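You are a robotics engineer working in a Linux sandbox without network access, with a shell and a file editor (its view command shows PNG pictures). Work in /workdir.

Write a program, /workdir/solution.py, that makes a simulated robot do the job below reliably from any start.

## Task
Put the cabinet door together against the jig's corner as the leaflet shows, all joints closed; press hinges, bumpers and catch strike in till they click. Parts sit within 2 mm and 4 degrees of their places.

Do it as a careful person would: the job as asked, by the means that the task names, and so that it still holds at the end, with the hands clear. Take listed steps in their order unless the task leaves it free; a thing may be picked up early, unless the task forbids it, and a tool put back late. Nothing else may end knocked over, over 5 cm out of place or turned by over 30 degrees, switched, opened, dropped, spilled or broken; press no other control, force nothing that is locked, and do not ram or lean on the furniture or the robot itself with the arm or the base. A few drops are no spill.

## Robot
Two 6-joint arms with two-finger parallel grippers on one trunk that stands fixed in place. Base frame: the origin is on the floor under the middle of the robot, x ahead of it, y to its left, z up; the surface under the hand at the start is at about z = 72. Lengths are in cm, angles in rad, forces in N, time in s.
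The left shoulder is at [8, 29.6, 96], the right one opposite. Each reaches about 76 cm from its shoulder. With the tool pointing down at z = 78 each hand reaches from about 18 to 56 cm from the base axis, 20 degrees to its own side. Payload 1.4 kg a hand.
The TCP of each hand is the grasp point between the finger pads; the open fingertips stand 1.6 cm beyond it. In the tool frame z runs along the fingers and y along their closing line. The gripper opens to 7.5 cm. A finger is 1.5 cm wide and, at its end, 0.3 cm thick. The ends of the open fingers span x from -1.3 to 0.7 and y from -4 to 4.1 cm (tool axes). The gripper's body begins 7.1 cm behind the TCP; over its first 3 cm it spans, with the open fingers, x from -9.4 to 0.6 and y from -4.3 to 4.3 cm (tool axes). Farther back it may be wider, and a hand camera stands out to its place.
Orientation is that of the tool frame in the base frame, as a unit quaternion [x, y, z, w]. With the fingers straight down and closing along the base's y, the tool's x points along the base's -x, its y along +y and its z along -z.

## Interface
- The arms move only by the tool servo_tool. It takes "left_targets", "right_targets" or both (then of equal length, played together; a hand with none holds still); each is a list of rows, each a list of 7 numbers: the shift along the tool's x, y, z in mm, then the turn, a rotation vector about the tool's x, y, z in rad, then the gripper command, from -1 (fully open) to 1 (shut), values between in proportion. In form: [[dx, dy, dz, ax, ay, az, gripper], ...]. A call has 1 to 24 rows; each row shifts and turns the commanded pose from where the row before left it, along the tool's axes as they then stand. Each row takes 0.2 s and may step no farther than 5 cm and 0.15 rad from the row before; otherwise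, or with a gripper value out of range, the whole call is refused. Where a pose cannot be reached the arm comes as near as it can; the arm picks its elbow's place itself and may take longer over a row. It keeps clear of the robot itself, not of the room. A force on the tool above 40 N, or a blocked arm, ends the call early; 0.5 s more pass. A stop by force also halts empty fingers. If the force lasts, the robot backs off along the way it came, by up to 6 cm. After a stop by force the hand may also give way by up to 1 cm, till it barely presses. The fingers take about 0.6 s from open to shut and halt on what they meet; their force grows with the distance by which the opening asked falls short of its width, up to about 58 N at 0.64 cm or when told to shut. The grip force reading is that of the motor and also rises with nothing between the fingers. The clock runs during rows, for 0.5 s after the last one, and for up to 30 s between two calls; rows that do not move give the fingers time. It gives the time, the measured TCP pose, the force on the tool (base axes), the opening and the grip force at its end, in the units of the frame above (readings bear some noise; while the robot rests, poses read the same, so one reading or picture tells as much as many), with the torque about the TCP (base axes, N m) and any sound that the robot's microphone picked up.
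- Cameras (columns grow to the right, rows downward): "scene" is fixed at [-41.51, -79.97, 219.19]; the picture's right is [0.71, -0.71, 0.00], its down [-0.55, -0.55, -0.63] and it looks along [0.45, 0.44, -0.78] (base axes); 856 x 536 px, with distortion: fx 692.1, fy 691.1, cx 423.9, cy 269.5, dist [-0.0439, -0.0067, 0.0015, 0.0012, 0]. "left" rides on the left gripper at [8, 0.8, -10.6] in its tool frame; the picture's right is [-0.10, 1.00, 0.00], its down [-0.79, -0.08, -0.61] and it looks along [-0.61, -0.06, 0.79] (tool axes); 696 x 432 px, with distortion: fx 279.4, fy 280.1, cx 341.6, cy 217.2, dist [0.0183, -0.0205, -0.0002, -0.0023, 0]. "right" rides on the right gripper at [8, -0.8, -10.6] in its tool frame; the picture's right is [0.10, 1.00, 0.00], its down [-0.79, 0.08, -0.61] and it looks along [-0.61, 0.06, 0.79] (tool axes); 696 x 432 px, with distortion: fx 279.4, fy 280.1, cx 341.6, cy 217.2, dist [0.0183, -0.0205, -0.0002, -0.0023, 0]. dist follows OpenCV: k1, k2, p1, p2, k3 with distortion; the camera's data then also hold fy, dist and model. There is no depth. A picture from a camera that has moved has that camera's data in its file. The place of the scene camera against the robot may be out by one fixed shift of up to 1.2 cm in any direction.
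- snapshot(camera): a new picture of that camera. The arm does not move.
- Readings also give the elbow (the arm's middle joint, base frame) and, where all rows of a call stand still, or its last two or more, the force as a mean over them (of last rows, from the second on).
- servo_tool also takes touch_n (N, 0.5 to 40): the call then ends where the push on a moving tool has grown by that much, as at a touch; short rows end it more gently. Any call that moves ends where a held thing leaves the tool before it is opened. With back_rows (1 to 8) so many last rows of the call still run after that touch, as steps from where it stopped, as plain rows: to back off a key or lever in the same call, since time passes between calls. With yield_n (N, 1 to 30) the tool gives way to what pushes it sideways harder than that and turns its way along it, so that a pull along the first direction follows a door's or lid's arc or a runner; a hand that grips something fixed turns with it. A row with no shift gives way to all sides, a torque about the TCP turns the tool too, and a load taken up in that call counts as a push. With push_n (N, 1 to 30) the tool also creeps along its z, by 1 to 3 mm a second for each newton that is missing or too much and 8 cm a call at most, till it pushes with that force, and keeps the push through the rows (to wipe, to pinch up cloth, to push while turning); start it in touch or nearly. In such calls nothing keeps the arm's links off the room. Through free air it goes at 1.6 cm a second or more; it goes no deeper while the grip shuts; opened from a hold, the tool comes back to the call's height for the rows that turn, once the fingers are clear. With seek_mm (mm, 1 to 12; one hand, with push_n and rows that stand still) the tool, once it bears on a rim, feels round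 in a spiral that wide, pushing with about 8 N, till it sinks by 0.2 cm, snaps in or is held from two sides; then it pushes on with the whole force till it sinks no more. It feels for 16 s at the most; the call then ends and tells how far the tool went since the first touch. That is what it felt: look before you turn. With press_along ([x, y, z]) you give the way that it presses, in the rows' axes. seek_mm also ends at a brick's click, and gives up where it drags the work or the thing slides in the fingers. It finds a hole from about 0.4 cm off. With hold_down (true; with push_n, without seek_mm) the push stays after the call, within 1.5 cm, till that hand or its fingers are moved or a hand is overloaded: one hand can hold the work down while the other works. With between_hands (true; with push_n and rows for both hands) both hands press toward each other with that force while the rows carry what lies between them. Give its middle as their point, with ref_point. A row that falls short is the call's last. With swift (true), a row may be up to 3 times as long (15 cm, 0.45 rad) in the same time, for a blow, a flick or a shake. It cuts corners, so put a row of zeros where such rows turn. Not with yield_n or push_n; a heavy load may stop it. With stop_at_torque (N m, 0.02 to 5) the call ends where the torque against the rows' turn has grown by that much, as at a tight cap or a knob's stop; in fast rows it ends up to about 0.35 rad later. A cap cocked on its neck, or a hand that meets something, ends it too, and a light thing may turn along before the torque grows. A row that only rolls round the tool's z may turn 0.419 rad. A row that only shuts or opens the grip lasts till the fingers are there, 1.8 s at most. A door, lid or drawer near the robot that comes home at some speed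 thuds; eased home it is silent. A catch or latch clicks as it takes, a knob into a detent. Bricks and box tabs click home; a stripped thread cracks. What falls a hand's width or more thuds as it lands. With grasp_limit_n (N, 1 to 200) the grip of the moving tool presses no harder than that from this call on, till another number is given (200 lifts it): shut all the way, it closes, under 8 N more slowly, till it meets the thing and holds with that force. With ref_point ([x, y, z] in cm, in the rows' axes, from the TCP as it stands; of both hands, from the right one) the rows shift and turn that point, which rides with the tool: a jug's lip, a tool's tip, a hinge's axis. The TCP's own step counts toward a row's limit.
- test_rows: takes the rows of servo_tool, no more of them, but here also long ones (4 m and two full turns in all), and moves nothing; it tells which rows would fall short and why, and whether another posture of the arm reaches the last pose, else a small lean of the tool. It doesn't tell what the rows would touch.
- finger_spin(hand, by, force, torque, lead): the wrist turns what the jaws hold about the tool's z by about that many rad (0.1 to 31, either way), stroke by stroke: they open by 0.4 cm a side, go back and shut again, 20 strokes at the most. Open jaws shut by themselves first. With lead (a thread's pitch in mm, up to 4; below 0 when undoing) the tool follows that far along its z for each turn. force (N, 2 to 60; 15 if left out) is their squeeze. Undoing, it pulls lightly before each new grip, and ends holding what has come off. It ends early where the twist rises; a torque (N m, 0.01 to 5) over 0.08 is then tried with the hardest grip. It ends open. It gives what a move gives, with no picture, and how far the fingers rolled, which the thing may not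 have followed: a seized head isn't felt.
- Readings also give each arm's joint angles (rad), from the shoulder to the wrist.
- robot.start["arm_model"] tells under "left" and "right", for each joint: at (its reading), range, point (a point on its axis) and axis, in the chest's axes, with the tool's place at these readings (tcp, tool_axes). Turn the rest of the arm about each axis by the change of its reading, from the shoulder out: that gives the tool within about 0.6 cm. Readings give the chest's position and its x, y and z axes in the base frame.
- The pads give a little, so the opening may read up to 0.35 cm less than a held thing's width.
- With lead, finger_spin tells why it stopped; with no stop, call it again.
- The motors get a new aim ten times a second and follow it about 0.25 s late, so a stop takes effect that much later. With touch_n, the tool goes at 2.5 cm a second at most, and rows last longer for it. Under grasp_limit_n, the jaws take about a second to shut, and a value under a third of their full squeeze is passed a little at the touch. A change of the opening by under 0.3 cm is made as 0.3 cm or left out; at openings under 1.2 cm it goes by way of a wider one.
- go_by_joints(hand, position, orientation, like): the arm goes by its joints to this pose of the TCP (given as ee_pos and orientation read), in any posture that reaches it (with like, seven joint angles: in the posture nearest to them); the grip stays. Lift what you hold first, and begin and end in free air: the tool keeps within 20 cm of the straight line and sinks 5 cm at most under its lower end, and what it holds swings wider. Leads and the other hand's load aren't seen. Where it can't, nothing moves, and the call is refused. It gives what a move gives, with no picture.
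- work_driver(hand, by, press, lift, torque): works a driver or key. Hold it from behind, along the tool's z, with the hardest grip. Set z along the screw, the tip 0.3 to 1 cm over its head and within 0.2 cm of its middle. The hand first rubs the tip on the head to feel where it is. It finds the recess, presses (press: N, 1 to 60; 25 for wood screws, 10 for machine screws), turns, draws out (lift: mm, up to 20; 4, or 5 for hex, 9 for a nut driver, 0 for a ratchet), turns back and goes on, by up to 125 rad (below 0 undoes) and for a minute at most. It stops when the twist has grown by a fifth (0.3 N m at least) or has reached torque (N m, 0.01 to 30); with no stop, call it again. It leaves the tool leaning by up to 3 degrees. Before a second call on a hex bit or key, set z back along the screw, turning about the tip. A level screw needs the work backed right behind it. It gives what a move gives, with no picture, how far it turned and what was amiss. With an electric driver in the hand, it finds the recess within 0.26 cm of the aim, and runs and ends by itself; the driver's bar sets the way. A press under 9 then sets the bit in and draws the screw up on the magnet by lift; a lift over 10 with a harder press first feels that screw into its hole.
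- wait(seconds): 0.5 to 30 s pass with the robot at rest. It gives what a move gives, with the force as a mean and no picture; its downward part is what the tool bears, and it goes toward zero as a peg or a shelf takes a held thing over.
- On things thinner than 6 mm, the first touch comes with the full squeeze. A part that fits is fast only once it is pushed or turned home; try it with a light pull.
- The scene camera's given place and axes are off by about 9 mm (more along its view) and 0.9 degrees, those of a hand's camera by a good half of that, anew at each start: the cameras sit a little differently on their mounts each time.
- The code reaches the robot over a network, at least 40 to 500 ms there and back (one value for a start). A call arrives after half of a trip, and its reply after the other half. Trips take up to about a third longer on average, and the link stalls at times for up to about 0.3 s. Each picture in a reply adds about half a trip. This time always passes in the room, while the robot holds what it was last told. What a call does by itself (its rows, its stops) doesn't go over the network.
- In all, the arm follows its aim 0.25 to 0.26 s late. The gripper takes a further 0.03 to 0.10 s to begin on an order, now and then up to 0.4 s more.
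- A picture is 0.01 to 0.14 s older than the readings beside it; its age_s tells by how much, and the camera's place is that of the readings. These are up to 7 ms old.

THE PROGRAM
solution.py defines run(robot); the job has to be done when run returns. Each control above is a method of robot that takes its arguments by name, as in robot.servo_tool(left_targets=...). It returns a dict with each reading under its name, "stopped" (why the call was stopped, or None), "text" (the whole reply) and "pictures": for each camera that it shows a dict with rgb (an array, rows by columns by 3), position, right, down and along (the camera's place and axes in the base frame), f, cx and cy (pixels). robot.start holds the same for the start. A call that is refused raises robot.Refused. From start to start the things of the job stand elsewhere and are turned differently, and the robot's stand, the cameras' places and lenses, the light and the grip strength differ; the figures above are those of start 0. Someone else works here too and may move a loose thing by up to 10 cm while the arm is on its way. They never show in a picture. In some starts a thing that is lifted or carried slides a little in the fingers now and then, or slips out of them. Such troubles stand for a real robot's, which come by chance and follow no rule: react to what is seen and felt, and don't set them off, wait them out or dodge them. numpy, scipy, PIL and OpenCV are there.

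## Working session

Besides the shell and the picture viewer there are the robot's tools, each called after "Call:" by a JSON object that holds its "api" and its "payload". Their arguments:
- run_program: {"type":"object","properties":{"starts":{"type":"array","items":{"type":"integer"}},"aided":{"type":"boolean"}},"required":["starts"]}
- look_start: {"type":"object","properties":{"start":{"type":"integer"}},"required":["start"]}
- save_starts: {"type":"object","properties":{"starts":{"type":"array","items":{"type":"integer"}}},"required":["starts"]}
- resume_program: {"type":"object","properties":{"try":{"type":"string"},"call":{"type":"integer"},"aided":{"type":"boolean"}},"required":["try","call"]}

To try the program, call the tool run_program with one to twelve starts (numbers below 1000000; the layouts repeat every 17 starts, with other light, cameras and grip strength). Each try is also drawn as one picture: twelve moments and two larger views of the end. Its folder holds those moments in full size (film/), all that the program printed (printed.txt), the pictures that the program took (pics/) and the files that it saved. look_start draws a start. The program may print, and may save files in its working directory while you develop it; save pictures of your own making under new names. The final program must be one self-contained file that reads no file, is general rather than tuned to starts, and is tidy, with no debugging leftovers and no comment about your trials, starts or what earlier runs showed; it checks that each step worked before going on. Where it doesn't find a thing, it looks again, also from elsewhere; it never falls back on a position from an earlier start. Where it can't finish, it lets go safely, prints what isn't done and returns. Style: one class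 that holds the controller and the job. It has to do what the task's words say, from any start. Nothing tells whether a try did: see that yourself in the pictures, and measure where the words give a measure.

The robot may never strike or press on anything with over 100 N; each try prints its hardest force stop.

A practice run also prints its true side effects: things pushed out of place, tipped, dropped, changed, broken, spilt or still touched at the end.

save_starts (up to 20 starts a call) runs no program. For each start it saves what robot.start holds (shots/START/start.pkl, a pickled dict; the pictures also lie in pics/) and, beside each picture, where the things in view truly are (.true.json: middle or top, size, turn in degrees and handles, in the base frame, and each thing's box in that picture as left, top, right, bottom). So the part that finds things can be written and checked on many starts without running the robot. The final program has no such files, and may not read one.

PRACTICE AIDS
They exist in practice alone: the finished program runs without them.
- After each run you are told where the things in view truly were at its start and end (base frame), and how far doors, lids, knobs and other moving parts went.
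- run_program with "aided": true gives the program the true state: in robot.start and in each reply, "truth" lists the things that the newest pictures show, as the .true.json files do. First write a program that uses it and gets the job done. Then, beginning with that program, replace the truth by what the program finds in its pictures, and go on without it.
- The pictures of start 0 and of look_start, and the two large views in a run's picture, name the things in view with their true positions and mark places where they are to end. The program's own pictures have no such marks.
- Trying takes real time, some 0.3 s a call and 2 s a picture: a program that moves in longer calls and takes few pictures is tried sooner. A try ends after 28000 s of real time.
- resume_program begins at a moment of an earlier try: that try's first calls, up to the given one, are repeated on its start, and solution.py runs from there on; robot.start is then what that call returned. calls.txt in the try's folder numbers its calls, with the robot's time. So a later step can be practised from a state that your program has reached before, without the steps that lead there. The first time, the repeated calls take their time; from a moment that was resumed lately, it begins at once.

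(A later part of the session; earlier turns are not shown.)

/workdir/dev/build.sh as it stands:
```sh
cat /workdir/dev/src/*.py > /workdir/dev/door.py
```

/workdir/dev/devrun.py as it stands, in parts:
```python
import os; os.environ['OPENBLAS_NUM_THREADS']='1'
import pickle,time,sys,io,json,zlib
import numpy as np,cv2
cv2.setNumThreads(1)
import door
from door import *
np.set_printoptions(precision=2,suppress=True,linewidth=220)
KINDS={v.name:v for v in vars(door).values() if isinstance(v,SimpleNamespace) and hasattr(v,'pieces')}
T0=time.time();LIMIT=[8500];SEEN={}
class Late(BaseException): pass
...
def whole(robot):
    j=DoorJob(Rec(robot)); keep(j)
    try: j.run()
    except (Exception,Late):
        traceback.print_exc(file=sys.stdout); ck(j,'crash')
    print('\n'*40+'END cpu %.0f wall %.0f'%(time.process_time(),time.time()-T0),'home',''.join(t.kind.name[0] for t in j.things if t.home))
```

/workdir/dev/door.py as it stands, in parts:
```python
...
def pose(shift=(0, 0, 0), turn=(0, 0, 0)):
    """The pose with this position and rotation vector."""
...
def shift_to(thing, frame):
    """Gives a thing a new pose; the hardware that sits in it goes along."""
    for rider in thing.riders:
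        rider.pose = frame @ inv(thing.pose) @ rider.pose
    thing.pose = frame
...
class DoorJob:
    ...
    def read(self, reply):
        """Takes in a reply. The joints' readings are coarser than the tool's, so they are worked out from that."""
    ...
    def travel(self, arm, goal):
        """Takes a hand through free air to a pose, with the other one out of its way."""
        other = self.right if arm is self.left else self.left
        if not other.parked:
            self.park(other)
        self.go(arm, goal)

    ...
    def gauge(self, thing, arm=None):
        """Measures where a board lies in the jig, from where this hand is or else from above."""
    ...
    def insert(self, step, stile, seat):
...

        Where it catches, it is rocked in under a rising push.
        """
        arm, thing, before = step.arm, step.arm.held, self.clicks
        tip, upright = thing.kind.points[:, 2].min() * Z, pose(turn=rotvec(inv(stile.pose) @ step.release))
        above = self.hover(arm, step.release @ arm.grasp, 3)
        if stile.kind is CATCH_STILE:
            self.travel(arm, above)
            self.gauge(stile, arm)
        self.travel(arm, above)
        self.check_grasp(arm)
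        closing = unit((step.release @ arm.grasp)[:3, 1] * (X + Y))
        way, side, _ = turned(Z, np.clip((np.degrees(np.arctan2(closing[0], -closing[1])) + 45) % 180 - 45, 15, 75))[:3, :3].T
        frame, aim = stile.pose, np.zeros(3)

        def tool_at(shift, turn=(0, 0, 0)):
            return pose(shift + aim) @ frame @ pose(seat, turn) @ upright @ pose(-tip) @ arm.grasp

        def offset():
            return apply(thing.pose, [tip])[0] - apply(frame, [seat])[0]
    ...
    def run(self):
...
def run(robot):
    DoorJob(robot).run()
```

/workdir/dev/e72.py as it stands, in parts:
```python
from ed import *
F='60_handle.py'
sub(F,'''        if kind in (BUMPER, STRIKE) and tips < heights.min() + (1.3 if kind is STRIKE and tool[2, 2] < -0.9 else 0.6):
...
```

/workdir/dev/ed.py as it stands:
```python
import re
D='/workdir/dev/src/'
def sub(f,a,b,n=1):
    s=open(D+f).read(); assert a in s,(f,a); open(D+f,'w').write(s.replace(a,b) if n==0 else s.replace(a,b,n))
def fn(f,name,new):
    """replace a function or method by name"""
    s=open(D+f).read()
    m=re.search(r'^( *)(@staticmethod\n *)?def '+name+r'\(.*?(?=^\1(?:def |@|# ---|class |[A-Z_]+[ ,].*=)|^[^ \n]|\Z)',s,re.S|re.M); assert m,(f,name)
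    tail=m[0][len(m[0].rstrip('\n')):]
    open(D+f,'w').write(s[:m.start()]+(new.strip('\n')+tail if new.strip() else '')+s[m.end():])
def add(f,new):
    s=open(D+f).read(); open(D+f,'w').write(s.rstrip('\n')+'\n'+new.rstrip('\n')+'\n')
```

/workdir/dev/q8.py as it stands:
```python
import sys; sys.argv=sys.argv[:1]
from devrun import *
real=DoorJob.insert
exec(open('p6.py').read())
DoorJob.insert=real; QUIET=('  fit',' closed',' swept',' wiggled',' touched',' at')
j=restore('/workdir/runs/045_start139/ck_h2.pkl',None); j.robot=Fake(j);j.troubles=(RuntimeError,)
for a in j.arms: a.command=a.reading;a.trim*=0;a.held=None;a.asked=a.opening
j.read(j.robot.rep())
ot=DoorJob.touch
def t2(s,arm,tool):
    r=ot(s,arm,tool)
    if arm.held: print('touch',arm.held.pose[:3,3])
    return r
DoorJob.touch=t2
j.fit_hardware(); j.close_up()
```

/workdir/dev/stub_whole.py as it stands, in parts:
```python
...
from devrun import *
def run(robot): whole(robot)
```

```bash
cd /workdir/dev; python3 - <<'E'
from ed import *
sub('60_handle.py','''            self.gauge(stile, arm)
        self.travel(arm, above)
''','''            self.gauge(stile, arm)
            shift_to(stile, pose(min((stile.goal - stile.pose)[1, 3] + 0.15, 0) * Y) @ stile.pose)  # it cannot be inside the fence
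        self.travel(arm, above)
''')
E
sh build.sh
cat > mkinst.py <<'E'
"""self-contained instrumented solution"""
import re,ast,sys
d=open('/workdir/dev/door.py').read(); r=open('/workdir/dev/devrun.py').read()
r=r.replace('import door\nfrom door import *\n','').replace('vars(door).values()','list(globals().values())').replace('LIMIT=[8500]','LIMIT=[%s]'%(sys.argv[1] if len(sys.argv)>1 else 6000))
def top(s):
    out=set()
    for n in ast.parse(s).body:
        if isinstance(n,(ast.FunctionDef,ast.ClassDef)): out.add(n.name)
        elif isinstance(n,ast.Assign): out|={m.id for t in n.targets for m in ast.walk(t) if isinstance(m,ast.Name)}
    return out
print('clash',top(d)&top(r))
open('/workdir/solution.py','w').write("import os; os.environ['OPENBLAS_NUM_THREADS']='1'\n"+d+'\n'+r+'\ndef run(robot): whole(robot)\n')
E
python3 mkinst.py 6000; cd /workdir; python3 -c "
import solution; print(list(solution.KINDS))"; cd dev; timeout 250 python3 q8.py 2>&1 | tail -4
```

```text
clash set()
['hinge stile', 'catch stile', 'rail', 'plank', 'block', 'hinge', 'bumper', 'catch strike', 'jig', 'leaflet']
  [496] SEATED rail [0. 0. 0. 0. 0. 0.]
  [496] SEATED rail [0. 0. 0. 0. 0. 0.]
  [496] SEATED catch stile [0. 0. 0. 0. 0. 0.]
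  [496] SEATED catch stile [0. 0. 0. 0. 0. 0.]
```

Call:
{"api": "run_program", "payload": {"starts": [140,141,142,143,144,145,146,147,148,149]}}

```text
start 140: the program ran to its end; ended at 2071 s after 1064 calls; force stops 0; side effects: none; picture: runs/047_start140/film.png
truly, at the start (base frame, cm): hinge stile middle [43.1, 30.7, 72.9], turned 2.0 degrees; catch stile middle [38.0, 22.1, 72.9], turned -2.0 degrees; door rail middle [33.3, 40.7, 72.9], turned -83.0 degrees; door rail middle [52.1, 40.5, 72.9], turned 106.0 degrees; door plank middle [34.8, -21.8, 73.2], turned -1.0 degrees; door plank middle [44.2, -30.1, 73.0], turned -2.0 degrees; door plank middle [34.7, -36.8, 73.2], turned 0.0 degrees; cup hinge middle [59.1, -43.4, 73.1], turned -97.0 degrees; cup hinge middle [34.6, -45.8, 73.1], turned 81.0 degrees; press-in bumper middle [68.4, -24.5, 72.7], turned -149.0 degrees; catch strike middle [42.0, -16.1, 73.5], turned -56.0 degrees; press-in bumper middle [34.8, -9.0, 73.3], turned 141.0 degrees; door leaflet middle [63.4, 2.5, 85.3], turned -90.0 degrees; cabinet leg middle [50.2, -49.8, 75.7], turned -90.0 degrees
truly, at the end (base frame, cm): hinge stile middle [49.0, 0.0, 73.5], turned -90.0 degrees; catch stile middle [38.0, 22.1, 72.9], turned -2.0 degrees; door rail middle [40.2, 11.5, 73.5], turned -90.0 degrees; door rail middle [52.1, 40.5, 72.9], turned 106.0 degrees; door plank middle [32.2, -0.9, 73.3], turned 81.0 degrees; door plank middle [44.8, 0.1, 73.5], turned 90.0 degrees; door plank middle [40.2, -0.1, 73.5], turned 91.0 degrees; cup hinge middle [59.1, -43.4, 73.1], turned -97.0 degrees; cup hinge middle [34.6, -45.8, 73.1], turned 81.0 degrees; press-in bumper middle [68.4, -24.5, 72.7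], turned -149.0 degrees; catch strike middle [47.8, -34.7, 72.9], turned -85.0 degrees; press-in bumper middle [37.0, -6.4, 73.3], turned 150.0 degrees; leg socket middle [32.5, -58.5, 74.0], turned -97.0 degrees; leg socket middle [41.5, -58.5, 74.0], turned -82.0 degrees; leg socket middle [32.5, -67.5, 74.0], turned -85.0 degrees; cabinet leg middle [50.2, -49.8, 75.7], turned -90.0 degrees
]
[1969]   consensus 0.54>0.60
[1969]   fit plank 0.6 0.54 [-0.83 -0.15  0.    0.    0.   -0.04] [-16.8  -14.8    0.92]
[1969]  push plank [1. 0. 0.] right cost 4.6 tool [ 0.07  0.25 -0.97] [-0.25 -0.93 -0.26] aside 0 travel 0.90
[1990]   anchor 0.91 [ 0.02 -0.   -0.02 -0.08 -0.01 -0.16]
[1992]   short 0.15 [ 0.01 -0.08  0.07]
[1994]   short -0.08 [0.12 0.02 0.15]
[1999]   anchor 0.94 [ 0.04  0.1  -0.04 -0.24  0.13 -0.14]
[1999]   fit plank 0.67 0.67 [-0.57  0.09  0.    0.    0.   -0.03] [-16.47 -14.7    0.92]
[1999] SEATED plank [-0.57 -0.7   0.    0.    0.   -0.63]
[2013]   anchor 0.96 [ 0.02  0.1  -0.05  0.05  0.1   0.09]
[2013]   anchor 0.93 [ 0.01  0.01  0.06 -0.3   0.42 -0.17]
[2013]   consensus 0.39>0.39
[2013]   slid 0.39>0.97 [-0.03  0.07  0.17  0.   -0.36 -0.01]
[2013]   fit plank 0.97 0.39 [ 0.08 -0.05  0.17 -0.   -0.36 -0.  ] [-16.39 -14.75   1.09]
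[2013] FAILED RuntimeError("the plank doesn't lie flat")
[2024]   fit plank 0.97 0.97 [ 0.09 -0.01  0.    0.   -0.   -0.  ] [-16.3  -14.76   1.09]
[2024] plan plank l 85.5 = 3.6+80.0+1.9+0.0 GOAL [-16.2 -16.9   0.9] 1.0 z [ 0.14 -0.26 -0.96] [-0.   -0.26 -0.97] cam -0.3 -0.3 w 4.4 2.8 
[2041]   fit plank 0.88 0.88 [-0.11  0.08  0.    0.    0.   -0.  ] [-16.42 -14.68   1.09]
[2045]   fit plank 0.91 0.91 [-0.07 -0.01  0.   -0.    0.    0.  ] [-16.48 -14.69   1.09]
[2053]  closed 0.0 [ 0.26 -0.19  0.26 -0.01 -0.01 -0.  ]
[2055] FAILED RuntimeError('the fingers missed the plank')
Not done: the fingers missed the plank. Still to be fitted: catch stile, rail, plank, hinge, hinge, bumper, bumper, catch strike.
CHECKPOINT x call 1058 t 2056.5
  cpu 139 rss 354
   hinge stile [ -2.75 -14.     0.95] z [0. 0. 1.] yaw 90
   catch stile [-13.8    8.01   0.35] z [0. 0. 1.] yaw 178
   rail [ 0.16 26.52  0.35] z [0. 0. 1.] yaw -74
   plank [-11.58 -14.     0.92] z [0. 0. 1.] yaw 90
   plank [ -7.25 -14.     0.92] z [0. 0. 1.] yaw 90
   block [  5.9  -44.48   0.15] z [0. 0. 1.] yaw 89
   rail [-11.5   -2.5    0.95] z [0. 0. 1.] yaw 90
   hinge [-17.03 -59.8    0.88] z [ 0.94 -0.16 -0.28] yaw -100
   hinge [  7.45 -57.35   1.  ] z [-0.97  0.08 -0.22] yaw 85
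   bumper [ 16.43 -38.45  -0.02] z [0.86 0.5  0.  ] yaw -60
   bumper [  2.84 -65.04   0.11] z [-0.92 -0.4   0.  ] yaw 114
   catch strike [ -3.78 -48.47   0.3 ] z [0. 0. 1.] yaw -0
   plank [-16.48 -14.69   1.09] z [-0.35  0.    0.94] yaw 89
CHECKPOINT end call 1061 t 2061.8
  cpu 139 rss 354








































END cpu 139 wall 4162 home hppr

start 141: the program ran to its end; ended at 2134 s after 1234 calls; force stops 0; side effects: none; picture: runs/047_start141/film.png
truly, at the start (base frame, cm): hinge stile middle [34.5, 45.0, 72.9], turned 0.0 degrees; catch stile middle [31.2, 36.0, 72.9], turned 177.0 degrees; door rail middle [31.5, 55.8, 72.9], turned -94.0 degrees; door rail middle [50.1, 54.7, 72.9], turned 79.0 degrees; door plank middle [29.8, -7.5, 73.2], turned 4.0 degrees; door plank middle [31.9, -15.3, 73.2], turned -4.0 degrees; door plank middle [32.9, -24.9, 73.2], turned 2.0 degrees; cup hinge middle [52.6, -30.9, 73.1], turned -86.0 degrees; cup hinge middle [56.7, -16.1, 73.1], turned -161.0 degrees; press-in bumper middle [40.5, 12.1, 73.3], turned -69.0 degrees; catch strike middle [24.3, -34.4, 72.9], turned 96.0 degrees; press-in bumper middle [47.0, -16.0, 72.7], turned 165.0 degrees; cabinet leg middle [45.2, -34.8, 75.7], turned -90.0 degrees; cabinet leg middle [45.2, -41.2, 75.7], turned -90.0 degrees; leg socket middle [36.5, -43.5, 74.0], turned -82.0 degrees; cabinet leg middle [45.2, -47.6, 75.7], turned -90.0 degrees
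truly, at the end (base frame, cm): hinge stile middle [44.0, 15.0, 73.5], turned -90.0 degrees; catch stile middle [26.5, 15.0, 73.5], turned -90.0 degrees; door rail middle [35.2, 26.5, 73.5], turned -90.0 degrees; door rail middle [35.2, 3.4, 73.5], turned 90.0 degrees; door plank middle [35.3, 14.9, 73.5], turned -90.0 degrees; door plank middle [30.8, 15.1, 73.5], turned -90.0 degrees; door plank middle [39.8, 15.1, 73.5], turned 90.0 degrees; cup hinge middle [44.5, 23.0, 77.3], turned -90.0 degrees; cup hinge middle [44.5, 7.0, 77.3], turned -90.0 degrees; press-in bumper middle [25.5, 3.5, 74.6], turned -12.0 degrees; catch strike middle [25.5, 15.0, 74.5], turned 69.0 degrees; press-in bumper middle [25.5, 26.5, 74.6], turned 14.0 degrees; leg socket middle [27.5, -52.5, 74.0], turned -85.0 degrees; leg socket middle [27.5, -43.5, 74.0], turned -97.0 degrees; leg socket middle [36.5, -52.5, 74.0], turned -93.0 degrees; leg socket middle [36.5, -43.5, 74.0], turned -82.0 degrees
    0.  ] [-21.22 -25.2    1.87]
[2014]  press 6 [-0.03 -0.16  0.27] [-0.9, -1.7, 9.0]
  [2015.9] TEXT heard: snap
[2016]  press 12 [-0.03 -0.15  0.17] [-1.3, -2.0, 15.4]
CHECKPOINT h5 call 1175 t 2021.0
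  cpu 142 rss 322
[2040]   anchor 0.92 [ 0.03  0.08 -0.05  0.02  0.1  -0.16]
[2040]   anchor 0.57 [ 0.02  0.02 -0.01  0.04 -0.03  0.5 ]
[2040]   fit catch stile 0.87 0.87 [ 0.03 -0.13  0.    0.    0.   -0.  ] [-20.25 -13.98   0.95]
[2040] SEATED catch stile [ 0.    0.02  0.    0.    0.   -0.04]
[2040] SEATED catch stile [ 0.    0.02  0.    0.    0.   -0.04]
[2040]  push hinge stile [0. 1. 0.] left cost 2.9 tool [ 0.26 -0.   -0.97] [-0.  1. -0.] aside 0 travel 0.00
[2058]  pushed [ 0.02 -0.12 -0.19 -0.01 -0.    0.  ]
[2064]   anchor 0.91 [ 0.1  -0.12 -0.01  0.22 -0.1  -0.08]
[2064]   fit hinge stile 0.83 0.83 [-0.05 -0.02  0.    0.    0.    0.  ] [ -2.83 -14.02   0.95]
[2064]  push catch stile [0. 1. 0.] left cost 4.0 tool [-0.26 -0.   -0.97] [-0.  1. -0.] aside 0 travel -0.02
[2076]  pushed [ 0.03 -0.2  -0.02 -0.   -0.    0.  ]
[2082]   anchor 0.93 [-0.04  0.04  0.06 -0.03 -0.02 -0.03]
[2082]   fit catch stile 0.85 0.85 [-0.02 -0.09  0.    0.    0.    0.  ] [-20.27 -14.07   0.95]
[2082]  push catch stile [1. 0. 0.] left cost 5.2 tool [ 0.07 -0.25 -0.97] [-0.25  0.93 -0.26] aside 0 travel 0.02
[2097]  pushed [-0.25 -0.02  0.05 -0.01  0.02 -0.01]
[2103]   anchor 0.54 [ 0.04 -0.02  0.04 -0.01 -0.04  0.31]
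[2103]   fit catch stile 0.53 0.53 [-0.07 -0.08  0.    0.    0.   -0.01] [-20.33 -14.15   0.95]
[2111]   anchor 0.84 [-0.05  0.02 -0.02  0.   -0.07  0.1 ]
[2111]   anchor 0.74 [ 0.04  0.01  0.04 -0.04 -0.33  0.28]
[2111]   fit catch stile 0.97 0.97 [ 0.05  0.03  0.    0.    0.   -0.01] [-20.22 -14.04   0.95]
[2125]   anchor 0.94 [ 0.08 -0.    0.07 -0.03 -0.13 -0.13]
[2125]   anchor 0.81 [ 0.05 -0.06  0.09 -0.13  0.15 -0.  ]
[2125]   fit rail 0.74 0.74 [-0.03 -0.04  0.    0.    0.    0.  ] [-11.53 -25.64   0.95]
[2125] SEATED hinge stile [-0.08 -0.02  0.    0.    0.    0.25]
[2125] SEATED hinge stile [-0.08 -0.02  0.    0.    0.    0.25]
[2125] SEATED rail [-0.03 -0.04  0.    0.    0.    0.15]
[2125] SEATED rail [-0.03 -0.04  0.    0.    0.    0.15]
[2125] SEATED catch stile [ 0.03 -0.04  0.    0.    0.   -0.12]
[2125] SEATED catch stile [ 0.03 -0.04  0.    0.    0.   -0.12]
The door is together, and its hardware has clicked in.
CHECKPOINT end call 1232 t 2127.3
  cpu 148 rss 322








































END cpu 148 wall 4678 home hcrrppphhcbb

start 142: the program ran to its end; ended at 2698 s after 1438 calls; force stops 0; side effects: none; picture: runs/047_start142/film.png
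truly, at the start (base frame, cm): hinge stile middle [31.1, 29.3, 72.9], turned -179.0 degrees; catch stile middle [32.2, 19.9, 72.9], turned 3.0 degrees; door rail middle [31.8, 37.9, 72.9], turned -85.0 degrees; door rail middle [53.0, 33.6, 72.9], turned -26.0 degrees; door plank middle [31.7, -22.1, 73.2], turned 7.0 degrees; door plank middle [30.0, -30.8, 73.2], turned -1.0 degrees; door plank middle [31.8, -39.5, 73.2], turned 9.0 degrees; cup hinge middle [60.3, -46.0, 73.1], turned 62.0 degrees; cup hinge middle [53.6, -43.4, 73.1], turned 157.0 degrees; press-in bumper middle [46.5, -37.9, 72.7], turned -100.0 degrees; catch strike middle [28.3, -2.2, 73.5], turned -2.0 degrees; press-in bumper middle [58.5, -22.0, 72.7], turned -6.0 degrees; door leaflet middle [58.4, 2.5, 85.3], turned -90.0 degrees; cabinet leg middle [45.2, -49.8, 75.7], turned -90.0 degrees
truly, at the end (base frame, cm): hinge stile middle [44.0, 0.0, 73.5], turned -90.0 degrees; catch stile middle [26.5, 0.0, 73.5], turned -90.0 degrees; door rail middle [35.2, 11.5, 73.5], turned -90.0 degrees; door rail middle [35.2, -11.4, 73.5], turned 90.0 degrees; door plank middle [30.8, 0.1, 73.5], turned 90.0 degrees; door plank middle [39.7, 0.1, 73.5], turned 90.0 degrees; door plank middle [35.3, 0.1, 73.5], turned 90.0 degrees; cup hinge middle [44.5, 8.0, 77.3], turned -90.0 degrees; cup hinge middle [44.5, -8.0, 77.3], turned -90.0 degrees; press-in bumper middle [25.5, -11.5, 74.6], turned -71.0 degrees; catch strike middle [25.5, 0.0, 74.5], turned 31.0 degrees; press-in bumper middle [25.5, 11.5, 74.6], turned 66.0 degrees; leg socket middle [27.5, -58.5, 74.0], turned -97.0 degrees; leg socket middle [36.5, -58.5, 74.0], turned -82.0 degrees; cabinet leg middle [45.2, -49.8, 75.7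], turned -90.0 degrees; cabinet leg middle [45.2, -56.2, 75.7], turned -90.0 degrees
 cost 2.7 tool [-0.35  0.09 -0.93] [-0.48  0.84  0.26] aside 0 travel -0.03
[2645]  pushed [ 0.03  0.06  0.11  0.   -0.   -0.  ]
[2651]   anchor 0.92 [-0.07  0.1   0.06 -0.13  0.04  0.06]
[2651]   fit catch stile 0.91 0.91 [ 0.05 -0.08  0.    0.    0.    0.  ] [-20.17 -14.05   0.95]
[2651]  push catch stile [1. 0. 0.] left cost 10.9 tool [ 0.   -0.5  -0.87] [-0.    0.87 -0.5 ] aside 0 travel -0.08
[2676]  pushed [-0.1  -0.16  0.   -0.01  0.    0.  ]
[2682]   anchor 0.69 [ 0.06 -0.01  0.03  0.   -0.05  0.1 ]
[2682]   fit catch stile 0.8 0.8 [-0.18 -0.24  0.    0.    0.   -0.01] [-20.35 -14.29   0.95]
Traceback (most recent call last):
  File "solution.py", line 2439, in whole
    try: j.run()
         ~~~~~^^
  File "solution.py", line 2328, in run
    self.close_up()
    ~~~~~~~~~~~~~^^
  File "solution.py", line 2291, in close_up
    self.gauge(rail)
    ~~~~~~~~~~^^^^^^
  File "solution.py", line 1650, in gauge
    if not (arm and shown([self.snapshot(arm)], 0.6, 0.58) or shown(self.look(thing.pose[:3, 3], 24, 2), 1.2, 0.3 if thing.home else 0.42)):
                                                                    ~~~~~~~~~^^^^^^^^^^^^^^^^^^^^^^^^^^
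  File "solution.py", line 1594, in look
    self.travel(self.arms[side], stands[best])
    ~~~~~~~~~~~^^^^^^^^^^^^^^^^^^^^^^^^^^^^^^^
  File "solution.py", line 1554, in travel
    self.park(other)
    ~~~~~~~~~^^^^^^^
  File "solution.py", line 2304, in park
    self.go(arm, base_of(arm) @ aimed(26, 50 * side, 92, 35 * side))
    ~~~~~~~^^^^^^^^^^^^^^^^^^^^^^^^^^^^^^^^^^^^^^^^^^^^^^^^^^^^^^^^^
  File "solution.py", line 1561, in go
    free = self.move((arm, *route(arm, self.relief(), goal, load)[1:]), pace=2.5 if arm.held else 4)
  File "solution.py", line 1343, in move
    return self.play(*((arm, reachable_steps(arm.command, path)) for arm, path in moves), **options)
           ~~~~~~~~~^^^^^^^^^^^^^^^^^^^^^^^^^^^^^^^^^^^^^^^^^^^^^^^^^^^^^^^^^^^^^^^^^^^^^^^^^^^^^^^^
  File "solution.py", line 1292, in play
    self.read(self.robot.servo_tool(**{key: part[first:first + 24] for key, part in rows.items()}, **options))
              ~~~~~~~~~~~~~~~~~~~~~^^^^^^^^^^^^^^^^^^^^^^^^^^^^^^^^^^^^^^^^^^^^^^^^^^^^^^^^^^^^^^^^^^^^^^^^^^
  File "solution.py", line 2363, in g
    if time.time()-T0>LIMIT[0]: LIMIT[0]=1e9; raise Late
                                              ^^^^^^^^^^
<run_path>.Late
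CHECKPOINT crash call 1438 t 2697.9








































END cpu 171 wall 6004 home hcrrppphhbbc

start 143: the program ran to its end; ended at 2765 s after 1414 calls; force stops 0; side effects: none; picture: runs/047_start143/film.png
truly, at the start (base frame, cm): hinge stile middle [40.6, 30.8, 72.9], turned -1.0 degrees; catch stile middle [37.5, 21.2, 72.9], turned -179.0 degrees; door rail middle [30.2, 39.6, 72.9], turned -101.0 degrees; door rail middle [54.0, 41.6, 72.9], turned -90.0 degrees; door plank middle [34.0, -21.6, 73.2], turned 4.0 degrees; door plank middle [35.8, -28.9, 73.2], turned 4.0 degrees; door plank middle [33.3, -36.6, 73.2], turned -4.0 degrees; cup hinge middle [52.1, -35.3, 73.1], turned 18.0 degrees; cup hinge middle [59.2, -45.1, 73.1], turned 178.0 degrees; press-in bumper middle [38.7, -44.2, 72.7], turned -24.0 degrees; catch strike middle [51.4, -28.1, 72.9], turned -115.0 degrees; press-in bumper middle [65.3, -31.5, 72.7], turned -179.0 degrees; leg socket middle [32.5, -58.5, 74.0], turned -97.0 degrees; leg socket middle [41.5, -58.5, 74.0], turned -82.0 degrees; leg socket middle [32.5, -67.5, 74.0], turned -85.0 degrees; cabinet leg middle [50.2, -49.8, 75.7], turned -90.0 degrees
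truly, at the end (base frame, cm): hinge stile middle [49.0, 0.0, 73.5], turned -90.0 degrees; catch stile middle [31.4, 0.0, 73.5], turned -90.0 degrees; door rail middle [40.2, 11.5, 73.5], turned -90.0 degrees; door rail middle [40.2, -11.5, 73.5], turned 90.0 degrees; door plank middle [35.8, 0.1, 73.5], turned 90.0 degrees; door plank middle [40.3, 0.1, 73.5], turned 90.0 degrees; door plank middle [44.7, 0.0, 73.5], turned 90.0 degrees; cup hinge middle [49.4, -8.0, 77.3], turned -90.0 degrees; cup hinge middle [49.4, 8.0, 77.3], turned -90.0 degrees; catch strike middle [30.4, 0.0, 74.5], turned -56.0 degrees; press-in bumper middle [65.3, -31.5, 72.7], turned -179.0 degrees; cabinet leg middle [50.2, -49.8, 75.7], turned -90.0 degrees; leg socket middle [41.5, -58.5, 74.0], turned -82.0 degrees; cabinet leg middle [50.2, -56.2, 75.7], turned -90.0 degrees; leg socket middle [32.5, -58.5, 74.0], turned -97.0 degrees; cabinet leg middle [50.2, -62.6, 75.7], turned -90.0 degrees
76   0.88] [ 0.14 -0.99  0.  ]
[2681] find bumper 0.36 [  2.66 -22.83   1.15] [-0.73  0.69  0.  ]
[2701]  close 0.22 [  3.33 -24.38   1.49] [ 0.48 -0.88  0.  ]
[2701] find bumper 0.34 [  2.17 -25.81   0.78] [ 0.22 -0.97  0.  ]
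[2711]  close 0.15 [ -1.36 -28.6    0.6 ] [ 1.   -0.07  0.  ]
[2762] find bumper 0.61 [  2.49 -17.09   0.2 ] [0.23 0.97 0.  ]
Traceback (most recent call last):
  File "solution.py", line 2439, in whole
    try: j.run()
         ~~~~~^^
  File "solution.py", line 2327, in run
    self.fit_hardware()
    ~~~~~~~~~~~~~~~~~^^
  File "solution.py", line 2269, in fit_hardware
    self.attempt(self.mount, *fittings[-1])
    ~~~~~~~~~~~~^^^^^^^^^^^^^^^^^^^^^^^^^^^
  File "solution.py", line 2176, in attempt
    self.find_again(thing)
    ~~~~~~~~~~~~~~~^^^^^^^
  File "solution.py", line 1534, in find_again
    thing.pose = (self.find(kind, views, low, high) or self.search(kind)).pose
                                                       ~~~~~~~~~~~^^^^^^
  File "solution.py", line 1512, in search
    thing = self.find(kind, self.sweep(distance), BENCH_LOW, BENCH_HIGH, least)
  File "solution.py", line 1504, in find
    frame, score = self.spot(kind, self.look(middle, viewing_distance(kind), 2), middle[:2] - 3, middle[:2] + 3, 1)[0]
                                   ~~~~~~~~~^^^^^^^^^^^^^^^^^^^^^^^^^^^^^^^^^^^
  File "solution.py", line 1594, in look
    self.travel(self.arms[side], stands[best])
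    ~~~~~~~~~~~^^^^^^^^^^^^^^^^^^^^^^^^^^^^^^^
  File "solution.py", line 1555, in travel
    self.go(arm, goal)
    ~~~~~~~^^^^^^^^^^^
  File "solution.py", line 1561, in go
    free = self.move((arm, *route(arm, self.relief(), goal, load)[1:]), pace=2.5 if arm.held else 4)
  File "solution.py", line 1343, in move
    return self.play(*((arm, reachable_steps(arm.command, path)) for arm, path in moves), **options)
           ~~~~~~~~~^^^^^^^^^^^^^^^^^^^^^^^^^^^^^^^^^^^^^^^^^^^^^^^^^^^^^^^^^^^^^^^^^^^^^^^^^^^^^^^^
  File "solution.py", line 1292, in play
    self.read(self.robot.servo_tool(**{key: part[first:first + 24] for key, part in rows.items()}, **options))
              ~~~~~~~~~~~~~~~~~~~~~^^^^^^^^^^^^^^^^^^^^^^^^^^^^^^^^^^^^^^^^^^^^^^^^^^^^^^^^^^^^^^^^^^^^^^^^^^
  File "solution.py", line 2363, in g
    if time.time()-T0>LIMIT[0]: LIMIT[0]=1e9; raise Late
                                              ^^^^^^^^^^
<run_path>.Late
CHECKPOINT crash call 1414 t 2764.8








































END cpu 185 wall 6009 home hcrrppphhc

start 144: the program ran to its end; ended at 1841 s after 1035 calls; force stops 0; side effects: none; picture: runs/047_start144/film.png
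truly, at the start (base frame, cm): hinge stile middle [42.2, 44.6, 72.9], turned 0.0 degrees; catch stile middle [36.5, 36.5, 72.9], turned -176.0 degrees; door rail middle [34.2, 54.7, 72.9], turned -93.0 degrees; door rail middle [50.2, 53.4, 72.9], turned -99.0 degrees; door plank middle [35.4, -7.4, 73.2], turned 7.0 degrees; door plank middle [36.2, -15.8, 73.2], turned 2.0 degrees; door plank middle [33.9, -24.5, 73.2], turned 1.0 degrees; cup hinge middle [28.9, -33.0, 73.1], turned 158.0 degrees; cup hinge middle [62.9, -22.5, 73.7], turned -109.0 degrees; press-in bumper middle [50.3, -17.3, 72.7], turned -133.0 degrees; catch strike middle [43.3, 12.2, 73.5], turned 123.0 degrees; press-in bumper middle [64.2, -12.2, 72.7], turned 43.0 degrees; leg socket middle [41.5, -43.5, 74.0], turned -82.0 degrees; leg socket middle [32.5, -43.5, 74.0], turned -97.0 degrees; cabinet leg middle [50.2, -41.2, 75.7], turned -90.0 degrees; cabinet leg middle [50.2, -47.6, 75.7], turned -90.0 degrees
truly, at the end (base frame, cm): hinge stile middle [49.0, 15.0, 73.5], turned -90.0 degrees; catch stile middle [31.5, 15.0, 73.5], turned -90.0 degrees; door rail middle [40.2, 26.5, 73.5], turned -90.0 degrees; door rail middle [40.2, 3.5, 73.5], turned 90.0 degrees; door plank middle [35.8, 15.1, 73.5], turned -90.0 degrees; door plank middle [40.2, 15.1, 73.5], turned 90.0 degrees; door plank middle [44.7, 15.1, 73.5], turned 90.0 degrees; cup hinge middle [49.5, 23.0, 77.3], turned -90.0 degrees; cup hinge middle [49.5, 7.0, 77.3], turned -90.0 degrees; press-in bumper middle [30.5, 26.5, 74.6], turned 61.0 degrees; catch strike middle [30.5, 15.0, 74.5], turned 75.0 degrees; press-in bumper middle [30.5, 3.5, 74.6], turned -43.0 degrees; leg socket middle [32.5, -52.5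, 74.0], turned -85.0 degrees; leg socket middle [32.5, -43.5, 74.0], turned -97.0 degrees; leg socket middle [41.5, -52.5, 74.0], turned -93.0 degrees; leg socket middle [41.5, -43.5, 74.0], turned -82.0 degrees
[ 0.13  0.22 -0.97] 5.3
[1718]   fit catch stile 0.6 0.6 [ 0.09  0.06 -0.05  0.    0.   -0.01] [-20.35 -14.     0.9 ]
[1718]   fit bumper 0.87 0.62 [0.04 0.33 0.01 0.   0.   0.  ] [-21.31 -25.23   1.91]
[1727]  press 6 [0.12 0.14 0.39] [0.0, 0.1, 7.4]
[1728]  press 12 [0.13 0.23 0.33] [-0.4, 0.5, 14.4]
  [1729.9] TEXT heard: snap
[1730]  press 18 [-0.09  0.2   0.13] [0.4, 0.9, 21.8]
CHECKPOINT h5 call 983 t 1735.3
  cpu 116 rss 323
[1754]   anchor 0.87 [ 0.11  0.06  0.07  0.02  0.15 -0.41]
[1754]   anchor 0.70 [-0.05 -0.04 -0.14  0.05 -0.16  0.86]
[1754]   fit catch stile 0.83 0.83 [-0.01  0.1   0.    0.    0.   -0.01] [-20.46 -13.96   0.95]
[1754] SEATED catch stile [-0.21  0.04  0.    0.    0.   -0.07]
[1754] SEATED catch stile [-0.21  0.04  0.    0.    0.   -0.07]
[1754]  push hinge stile [0. 1. 0.] left cost 2.7 tool [ 0.5  -0.   -0.87] [-0.  1. -0.] aside 0 travel 0.19
[1772]  pushed [-0.04 -0.05 -0.17 -0.01  0.   -0.  ]
[1778]   anchor 0.91 [ 0.06  0.07  0.07 -0.22 -0.14 -0.11]
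[1778]   fit hinge stile 0.85 0.85 [ 0.06  0.01  0.    0.    0.   -0.  ] [ -2.78 -14.05   0.95]
[1778]  push catch stile [0. 1. 0.] left cost 3.3 tool [-0.26 -0.   -0.97] [-0.  1. -0.] aside 0 travel -0.04
[1793]  pushed [ 0.06 -0.13 -0.05 -0.01 -0.01  0.  ]
[1798]   anchor 0.94 [-0.02  0.04  0.02 -0.04  0.04 -0.  ]
[1798]   fit catch stile 0.87 0.87 [-0.03 -0.09  0.    0.    0.    0.  ] [-20.49 -14.05   0.95]
[1798]  push catch stile [1. 0. 0.] left cost 3.0 tool [ 0.25  0.07 -0.97] [-0.26  0.97 -0.  ] aside 0 travel 0.24
[1815]  pushed [-0.11 -0.2   0.26  0.    0.   -0.01]
[1821]   anchor 0.71 [ 0.01  0.03 -0.05 -0.12 -0.06 -0.02]
[1821]   fit catch stile 0.64 0.64 [ 0.14 -0.    0.    0.    0.   -0.  ] [-20.22 -14.05   0.95]
[1833]   anchor 0.93 [ 0.05  0.07  0.03 -0.17 -0.27  0.07]
[1833]   anchor 0.81 [ 0.01 -0.03  0.14 -0.13 -0.09 -0.05]
[1833]   fit rail 0.79 0.79 [-0.03  0.05  0.    0.    0.   -0.  ] [-11.53 -25.55   0.95]
[1833] SEATED hinge stile [-0.03 -0.05  0.    0.    0.   -0.28]
[1833] SEATED hinge stile [-0.03 -0.05  0.    0.    0.   -0.28]
[1833] SEATED rail [-0.03  0.05  0.    0.    0.   -0.17]
[1833] SEATED rail [-0.03  0.05  0.    0.    0.   -0.17]
[1833] SEATED catch stile [ 0.03 -0.05  0.    0.    0.   -0.2 ]
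[1833] SEATED catch stile [ 0.03 -0.05  0.    0.    0.   -0.2 ]
The door is together, and its hardware has clicked in.
CHECKPOINT end call 1033 t 1834.5
  cpu 122 rss 323








































END cpu 122 wall 4073 home hcrrppphhbbc

start 145: the program ran to its end; ended at 2772 s after 1622 calls; force stops 24, the hardest at 48 N; side effects: none; picture: runs/047_start145/film.png
truly, at the start (base frame, cm): hinge stile middle [40.8, 43.7, 72.9], turned 1.0 degrees; catch stile middle [37.7, 35.6, 72.9], turned -2.0 degrees; door rail middle [33.8, 55.5, 72.9], turned -98.0 degrees; door rail middle [64.4, 51.9, 72.9], turned -78.0 degrees; door plank middle [34.4, -7.0, 73.2], turned -2.0 degrees; door plank middle [37.7, -14.6, 73.2], turned 3.0 degrees; door plank middle [36.4, -21.6, 73.2], turned -3.0 degrees; cup hinge middle [39.7, -31.4, 73.1], turned 96.0 degrees; cup hinge middle [62.6, -27.7, 73.1], turned -107.0 degrees; press-in bumper middle [47.7, 17.8, 73.3], turned -167.0 degrees; catch strike middle [67.3, -20.1, 72.9], turned -62.0 degrees; press-in bumper middle [68.1, -15.2, 72.7], turned -122.0 degrees; door leaflet middle [63.4, 17.5, 85.3], turned -90.0 degrees
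truly, at the end (base frame, cm): hinge stile middle [48.8, 15.0, 73.5], turned -90.0 degrees; catch stile middle [31.2, 15.0, 73.5], turned -90.0 degrees; door rail middle [40.1, 26.5, 73.5], turned -90.0 degrees; door rail middle [40.0, 3.4, 73.5], turned 90.0 degrees; door plank middle [40.2, 15.1, 73.5], turned -90.0 degrees; door plank middle [44.6, 15.1, 73.5], turned 90.0 degrees; door plank middle [35.7, 15.0, 73.5], turned 90.0 degrees; cup hinge middle [49.3, 7.0, 77.3], turned -90.0 degrees; cup hinge middle [49.3, 23.0, 77.3], turned -90.0 degrees; press-in bumper middle [30.3, 26.5, 74.7], turned 103.0 degrees; catch strike middle [30.2, 15.0, 74.5], turned 8.0 degrees; press-in bumper middle [30.2, 3.5, 74.6], turned -66.0 degrees; leg socket middle [32.5, -52.5, 74.0], turned -85.0 degrees; leg socket middle [32.5, -43.5, 74.0], turned -97.0 degrees; leg socket middle [41.5, -52.5, 74.0], turned -93.0 degrees; leg socket middle [41.5, -43.5, 74.0], turned -82.0 degrees
he readings are from after the stop); the commanded pose is now the measured one
[2721]  jab [-0.15 -0.02  0.18] [-0.2, -0.1, 1.6]
[2733]   anchor 0.92 [-0.06  0.21  0.18 -0.1  -0.25  0.09]
[2733]   anchor 0.70 [-0.06  0.02  0.02 -0.21  0.16  0.06]
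[2733]   fit catch stile 0.92 0.92 [-0.1   0.05  0.    0.    0.   -0.  ] [-20.53 -13.8    0.95]
[2733] SEATED catch stile [-0.28  0.2   0.    0.    0.   -0.27]
[2733] SEATED catch stile [-0.28  0.2   0.    0.    0.   -0.27]
[2733]  push hinge stile [0. 1. 0.] left cost 2.7 tool [ 0.5  -0.   -0.87] [-0.  1. -0.] aside 0 travel 0.00
[2751]  pushed [ 0.04 -0.07 -0.19 -0.01  0.   -0.  ]
[2757]   anchor 0.88 [-0.14 -0.09 -0.08  0.05  0.13  0.16]
[2757]   fit hinge stile 0.81 0.81 [-0.08 -0.    0.    0.    0.    0.01] [ -2.83 -14.     0.95]
[2757]  push catch stile [0. 1. 0.] left cost 3.7 tool [-0.26 -0.   -0.97] [-0.  1. -0.] aside 0 travel -0.20
Traceback (most recent call last):
  File "solution.py", line 2439, in whole
    try: j.run()
         ~~~~~^^
  File "solution.py", line 2328, in run
    self.close_up()
    ~~~~~~~~~~~~~^^
  File "solution.py", line 2289, in close_up
    self.push(stile, way, 5)
    ~~~~~~~~~^^^^^^^^^^^^^^^
  File "solution.py", line 2126, in push
    arm, tool = self.behind(thing, way, travel)
                ~~~~~~~~~~~^^^^^^^^^^^^^^^^^^^^
  File "solution.py", line 2118, in behind
    self.descend(arm, pose(-0.7 * way) @ tool, 0.6)
    ~~~~~~~~~~~~^^^^^^^^^^^^^^^^^^^^^^^^^^^^^^^^^^^
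  File "solution.py", line 1749, in descend
    self.settle(arm, pose(height * Z) @ goal)
    ~~~~~~~~~~~^^^^^^^^^^^^^^^^^^^^^^^^^^^^^^
  File "solution.py", line 1352, in settle
    self.move((arm, goal))
    ~~~~~~~~~^^^^^^^^^^^^^
  File "solution.py", line 1343, in move
    return self.play(*((arm, reachable_steps(arm.command, path)) for arm, path in moves), **options)
           ~~~~~~~~~^^^^^^^^^^^^^^^^^^^^^^^^^^^^^^^^^^^^^^^^^^^^^^^^^^^^^^^^^^^^^^^^^^^^^^^^^^^^^^^^
  File "solution.py", line 1292, in play
    self.read(self.robot.servo_tool(**{key: part[first:first + 24] for key, part in rows.items()}, **options))
              ~~~~~~~~~~~~~~~~~~~~~^^^^^^^^^^^^^^^^^^^^^^^^^^^^^^^^^^^^^^^^^^^^^^^^^^^^^^^^^^^^^^^^^^^^^^^^^^
  File "solution.py", line 2363, in g
    if time.time()-T0>LIMIT[0]: LIMIT[0]=1e9; raise Late
                                              ^^^^^^^^^^
<run_path>.Late
CHECKPOINT crash call 1622 t 2771.9








































END cpu 144 wall 6004 home hcrrppphhbbc

start 146: the program ran to its end; ended at 2115 s after 1158 calls; force stops 0; side effects: none; picture: runs/047_start146/film.png
truly, at the start (base frame, cm): hinge stile middle [44.9, 49.9, 72.9], turned -2.0 degrees; catch stile middle [42.8, 40.2, 72.9], turned 1.0 degrees; door rail middle [36.5, 60.8, 72.9], turned -86.0 degrees; door rail middle [54.2, 58.0, 72.9], turned -86.0 degrees; door plank middle [38.0, -2.1, 73.2], turned 4.0 degrees; door plank middle [41.3, -10.3, 73.2], turned 0.0 degrees; door plank middle [42.1, -17.7, 73.2], turned 1.0 degrees; cup hinge middle [67.0, -14.8, 73.1], turned -151.0 degrees; cup hinge middle [46.9, -28.0, 73.1], turned -10.0 degrees; press-in bumper middle [59.8, -22.1, 72.7], turned 166.0 degrees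; catch strike middle [58.1, -8.0, 72.9], turned 46.0 degrees; press-in bumper middle [48.8, 8.5, 73.3], turned 174.0 degrees; leg socket middle [37.5, -38.5, 74.0], turned -97.0 degrees; leg socket middle [37.5, -47.5, 74.0], turned -85.0 degrees; leg socket middle [46.5, -38.5, 74.0], turned -82.0 degrees; leg socket middle [46.5, -47.5, 74.0], turned -93.0 degrees
truly, at the end (base frame, cm): hinge stile middle [54.0, 20.0, 73.5], turned -90.0 degrees; catch stile middle [36.5, 20.0, 73.5], turned -90.0 degrees; door rail middle [45.2, 31.5, 73.5], turned -90.0 degrees; door rail middle [45.2, 8.5, 73.5], turned 90.0 degrees; door plank middle [49.8, 20.1, 73.5], turned -90.0 degrees; door plank middle [45.3, 20.0, 73.5], turned -90.0 degrees; door plank middle [40.9, 20.1, 73.5], turned 90.0 degrees; cup hinge middle [54.5, 12.0, 77.3], turned -90.0 degrees; cup hinge middle [54.5, 28.0, 77.3], turned -90.0 degrees; press-in bumper middle [35.5, 8.5, 74.6], turned -126.0 degrees; catch strike middle [35.5, 20.0, 74.5], turned 105.0 degrees; press-in bumper middle [35.5, 31.5, 74.6], turned 104.0 degrees; leg socket middle [37.5, -47.5, 74.0], turned -85.0 degrees; leg socket middle [37.5, -38.5, 74.0], turned -97.0 degrees; leg socket middle [46.5, -47.5, 74.0], turned -93.0 degrees; leg socket middle [46.5, -38.5, 74.0], turned -82.0 degrees
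.06 0.03 0.38] [-1.6, -2.7, 8.4]
[1986]  press 11 [0.02 0.04 0.39] [0.4, 0.7, 14.8]
[1987]  press 16 [0.03 0.   0.35] [0.0, -0.9, 20.2]
  [1988.8] TEXT heard: snap
[1989]  press 21 [-0.05 -0.1   0.23] [-1.1, -0.9, 25.1]
CHECKPOINT h5 call 1098 t 1994.7
  cpu 124 rss 294
[2014]   anchor 0.96 [ 0.14  0.08 -0.02  0.03  0.12 -0.14]
[2014]   anchor 0.89 [ 0.07  0.1  -0.07 -0.16 -0.04  0.16]
[2014]   fit catch stile 0.97 0.97 [-0.05 -0.25  0.    0.    0.   -0.  ] [-20.32 -14.1    0.95]
[2014] SEATED catch stile [-0.07 -0.1   0.    0.    0.   -0.25]
[2014] SEATED catch stile [-0.07 -0.1   0.    0.    0.   -0.25]
[2014]  push hinge stile [0. 1. 0.] left cost 2.8 tool [ 0.5  -0.   -0.87] [-0.  1. -0.] aside 0 travel 0.15
[2034]  pushed [-0.02  0.01 -0.29 -0.01 -0.    0.  ]
[2040]   anchor 0.89 [ 0.04  0.03 -0.02  0.03 -0.09 -0.08]
[2040]   fit hinge stile 0.84 0.84 [-0.06 -0.    0.    0.    0.    0.  ] [ -2.81 -14.     0.95]
[2040]  push catch stile [0. 1. 0.] left cost 2.2 tool [ 0. -0. -1.] [-0.  1. -0.] aside 0 travel 0.10
[2054]  pushed [ 0.03 -0.06 -0.2  -0.   -0.   -0.01]
[2060]   anchor 0.91 [ 0.04  0.09  0.03 -0.12 -0.08  0.03]
[2060]   fit catch stile 0.86 0.86 [0.01 0.01 0.   0.   0.   0.01] [-20.31 -14.05   0.95]
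[2060]  push catch stile [1. 0. 0.] left cost 2.8 tool [ 0.25  0.07 -0.97] [-0.26  0.97 -0.  ] aside 0 travel 0.06
[2077]  pushed [-0.17  0.1  -0.11  0.    0.01 -0.  ]
[2083]   anchor 0.00 [0. 0. 0. 0. 0. 0.]
[2083]   fit catch stile 0.53 0.53 [ 0.09 -0.02  0.    0.    0.   -0.  ] [-20.22 -14.07   0.95]
[2093]   anchor 0.93 [-0.02  0.05 -0.04 -0.09  0.11 -0.1 ]
[2093]   anchor 0.89 [-0.06  0.03 -0.08 -0.06 -0.06  0.35]
[2093]   fit catch stile 0.81 0.81 [ 0.06  0.01  0.    0.    0.   -0.01] [-20.25 -14.04   0.95]
[2104]   anchor 0.92 [ 0.03  0.11  0.1   0.13  0.01 -0.25]
[2104]   anchor 0.93 [-0.04  0.15  0.05 -0.06  0.    0.01]
[2104]   fit rail 0.95 0.95 [0.06 0.07 0.   0.   0.   0.  ] [-11.44 -25.53   0.95]
[2104] SEATED hinge stile [-0.06 -0.    0.    0.    0.    0.06]
[2104] SEATED hinge stile [-0.06 -0.    0.    0.    0.    0.06]
[2104] SEATED rail [0.06 0.07 0.   0.   0.   0.12]
[2104] SEATED rail [0.06 0.07 0.   0.   0.   0.12]
[2104] SEATED catch stile [-0.   -0.04  0.    0.    0.   -0.3 ]
[2104] SEATED catch stile [-0.   -0.04  0.    0.    0.   -0.3 ]
The door is together, and its hardware has clicked in.
CHECKPOINT end call 1155 t 2105.9
  cpu 129 rss 294








































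END cpu 130 wall 4610 home hcrrppphhbbc

start 147: the program ran to its end; ended at 1721 s after 920 calls; force stops 0; side effects: none; picture: runs/047_start147/film.png
truly, at the start (base frame, cm): hinge stile middle [39.7, 49.9, 72.9], turned 0.0 degrees; catch stile middle [33.3, 42.4, 72.9], turned 1.0 degrees; door rail middle [27.5, 59.2, 72.9], turned -91.0 degrees; door rail middle [51.5, 60.2, 72.9], turned -79.0 degrees; door plank middle [31.0, -0.7, 73.2], turned 0.0 degrees; door plank middle [29.7, -8.0, 73.2], turned 7.0 degrees; door plank middle [29.7, -21.0, 72.9], turned 6.0 degrees; cup hinge middle [52.5, -19.4, 73.1], turned 109.0 degrees; cup hinge middle [62.9, -12.1, 73.1], turned 101.0 degrees; press-in bumper middle [45.7, 20.8, 73.3], turned -127.0 degrees; catch strike middle [41.1, 26.4, 73.5], turned -163.0 degrees; press-in bumper middle [61.8, -19.8, 72.7], turned -53.0 degrees; door leaflet middle [58.4, 22.5, 85.3], turned -90.0 degrees; cabinet leg middle [45.2, -29.8, 75.7], turned -90.0 degrees
truly, at the end (base frame, cm): hinge stile middle [44.0, 20.0, 73.5], turned -90.0 degrees; catch stile middle [33.3, 42.4, 72.9], turned 1.0 degrees; door rail middle [35.2, 31.5, 73.5], turned -90.0 degrees; door rail middle [42.9, 39.1, 74.8], turned 60.0 degrees; door plank middle [35.3, 20.1, 73.5], turned -90.0 degrees; door plank middle [39.8, 20.1, 73.5], turned -90.0 degrees; door plank middle [30.9, 20.1, 73.5], turned -90.0 degrees; cup hinge middle [52.5, -19.4, 73.1], turned 109.0 degrees; cup hinge middle [62.9, -12.1, 73.1], turned 101.0 degrees; press-in bumper middle [22.7, 47.4, 72.7], turned 23.0 degrees; catch strike middle [22.9, 52.2, 72.9], turned 90.0 degrees; press-in bumper middle [61.8, -19.8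, 72.7], turned -53.0 degrees; leg socket middle [27.5, -47.5, 74.0], turned -85.0 degrees; leg socket middle [36.5, -47.5, 74.0], turned -93.0 degrees; leg socket middle [27.5, -38.5, 74.0], turned -97.0 degrees; leg socket middle [36.5, -38.5, 74.0], turned -82.0 degrees
1.04] [-0.38  0.03  0.93]
[1506] find rail 0.21 [-27.27 -64.31   0.35] [0. 0. 1.]
[1506] find rail 0.14 [-26.4  -54.01   0.98] [-0.03 -0.05  1.  ]
[1556] find rail 0.29 [-26.85  19.41   0.35] [0. 0. 1.]
[1556] find rail 0.15 [-27.38   2.13   0.35] [0. 0. 1.]
[1556] find rail 0.14 [-23.41  21.64   0.9 ] [-0.18  0.39  0.9 ]
[1556] find rail 0.09 [-24.82 -62.52   0.35] [0. 0. 1.]
[1556] FAILED RuntimeError('no rail is seen')
[1577]   consensus 0.21>0.21
[1577]   slid 0.21>0.26 [-0.84  0.42 -0.38 -0.09  0.07 -0.02]
[1577]   fit rail 0.21 0.21 [-0.11  0.09  0.    0.   -0.    0.01] [-4.52 -0.33 10.34]
[1577] find rail 0.2 [-2.76  3.04  0.35] [0. 0. 1.]
[1577] find rail 0.17 [-8.13  2.38  1.22] [-0.05  0.47  0.88]
[1577] find rail 0.16 [2.03 3.29 2.68] [0. 0. 1.]
[1577] find rail 0.11 [-6.43 10.33  2.62] [0.   0.27 0.96]
[1624] find rail 0.33 [-5.76  3.26  2.2 ] [ 0.   -0.02  1.  ]
[1641]  close 0.28 [-1.95  3.19  2.2 ] [-0.   -0.02  1.  ]
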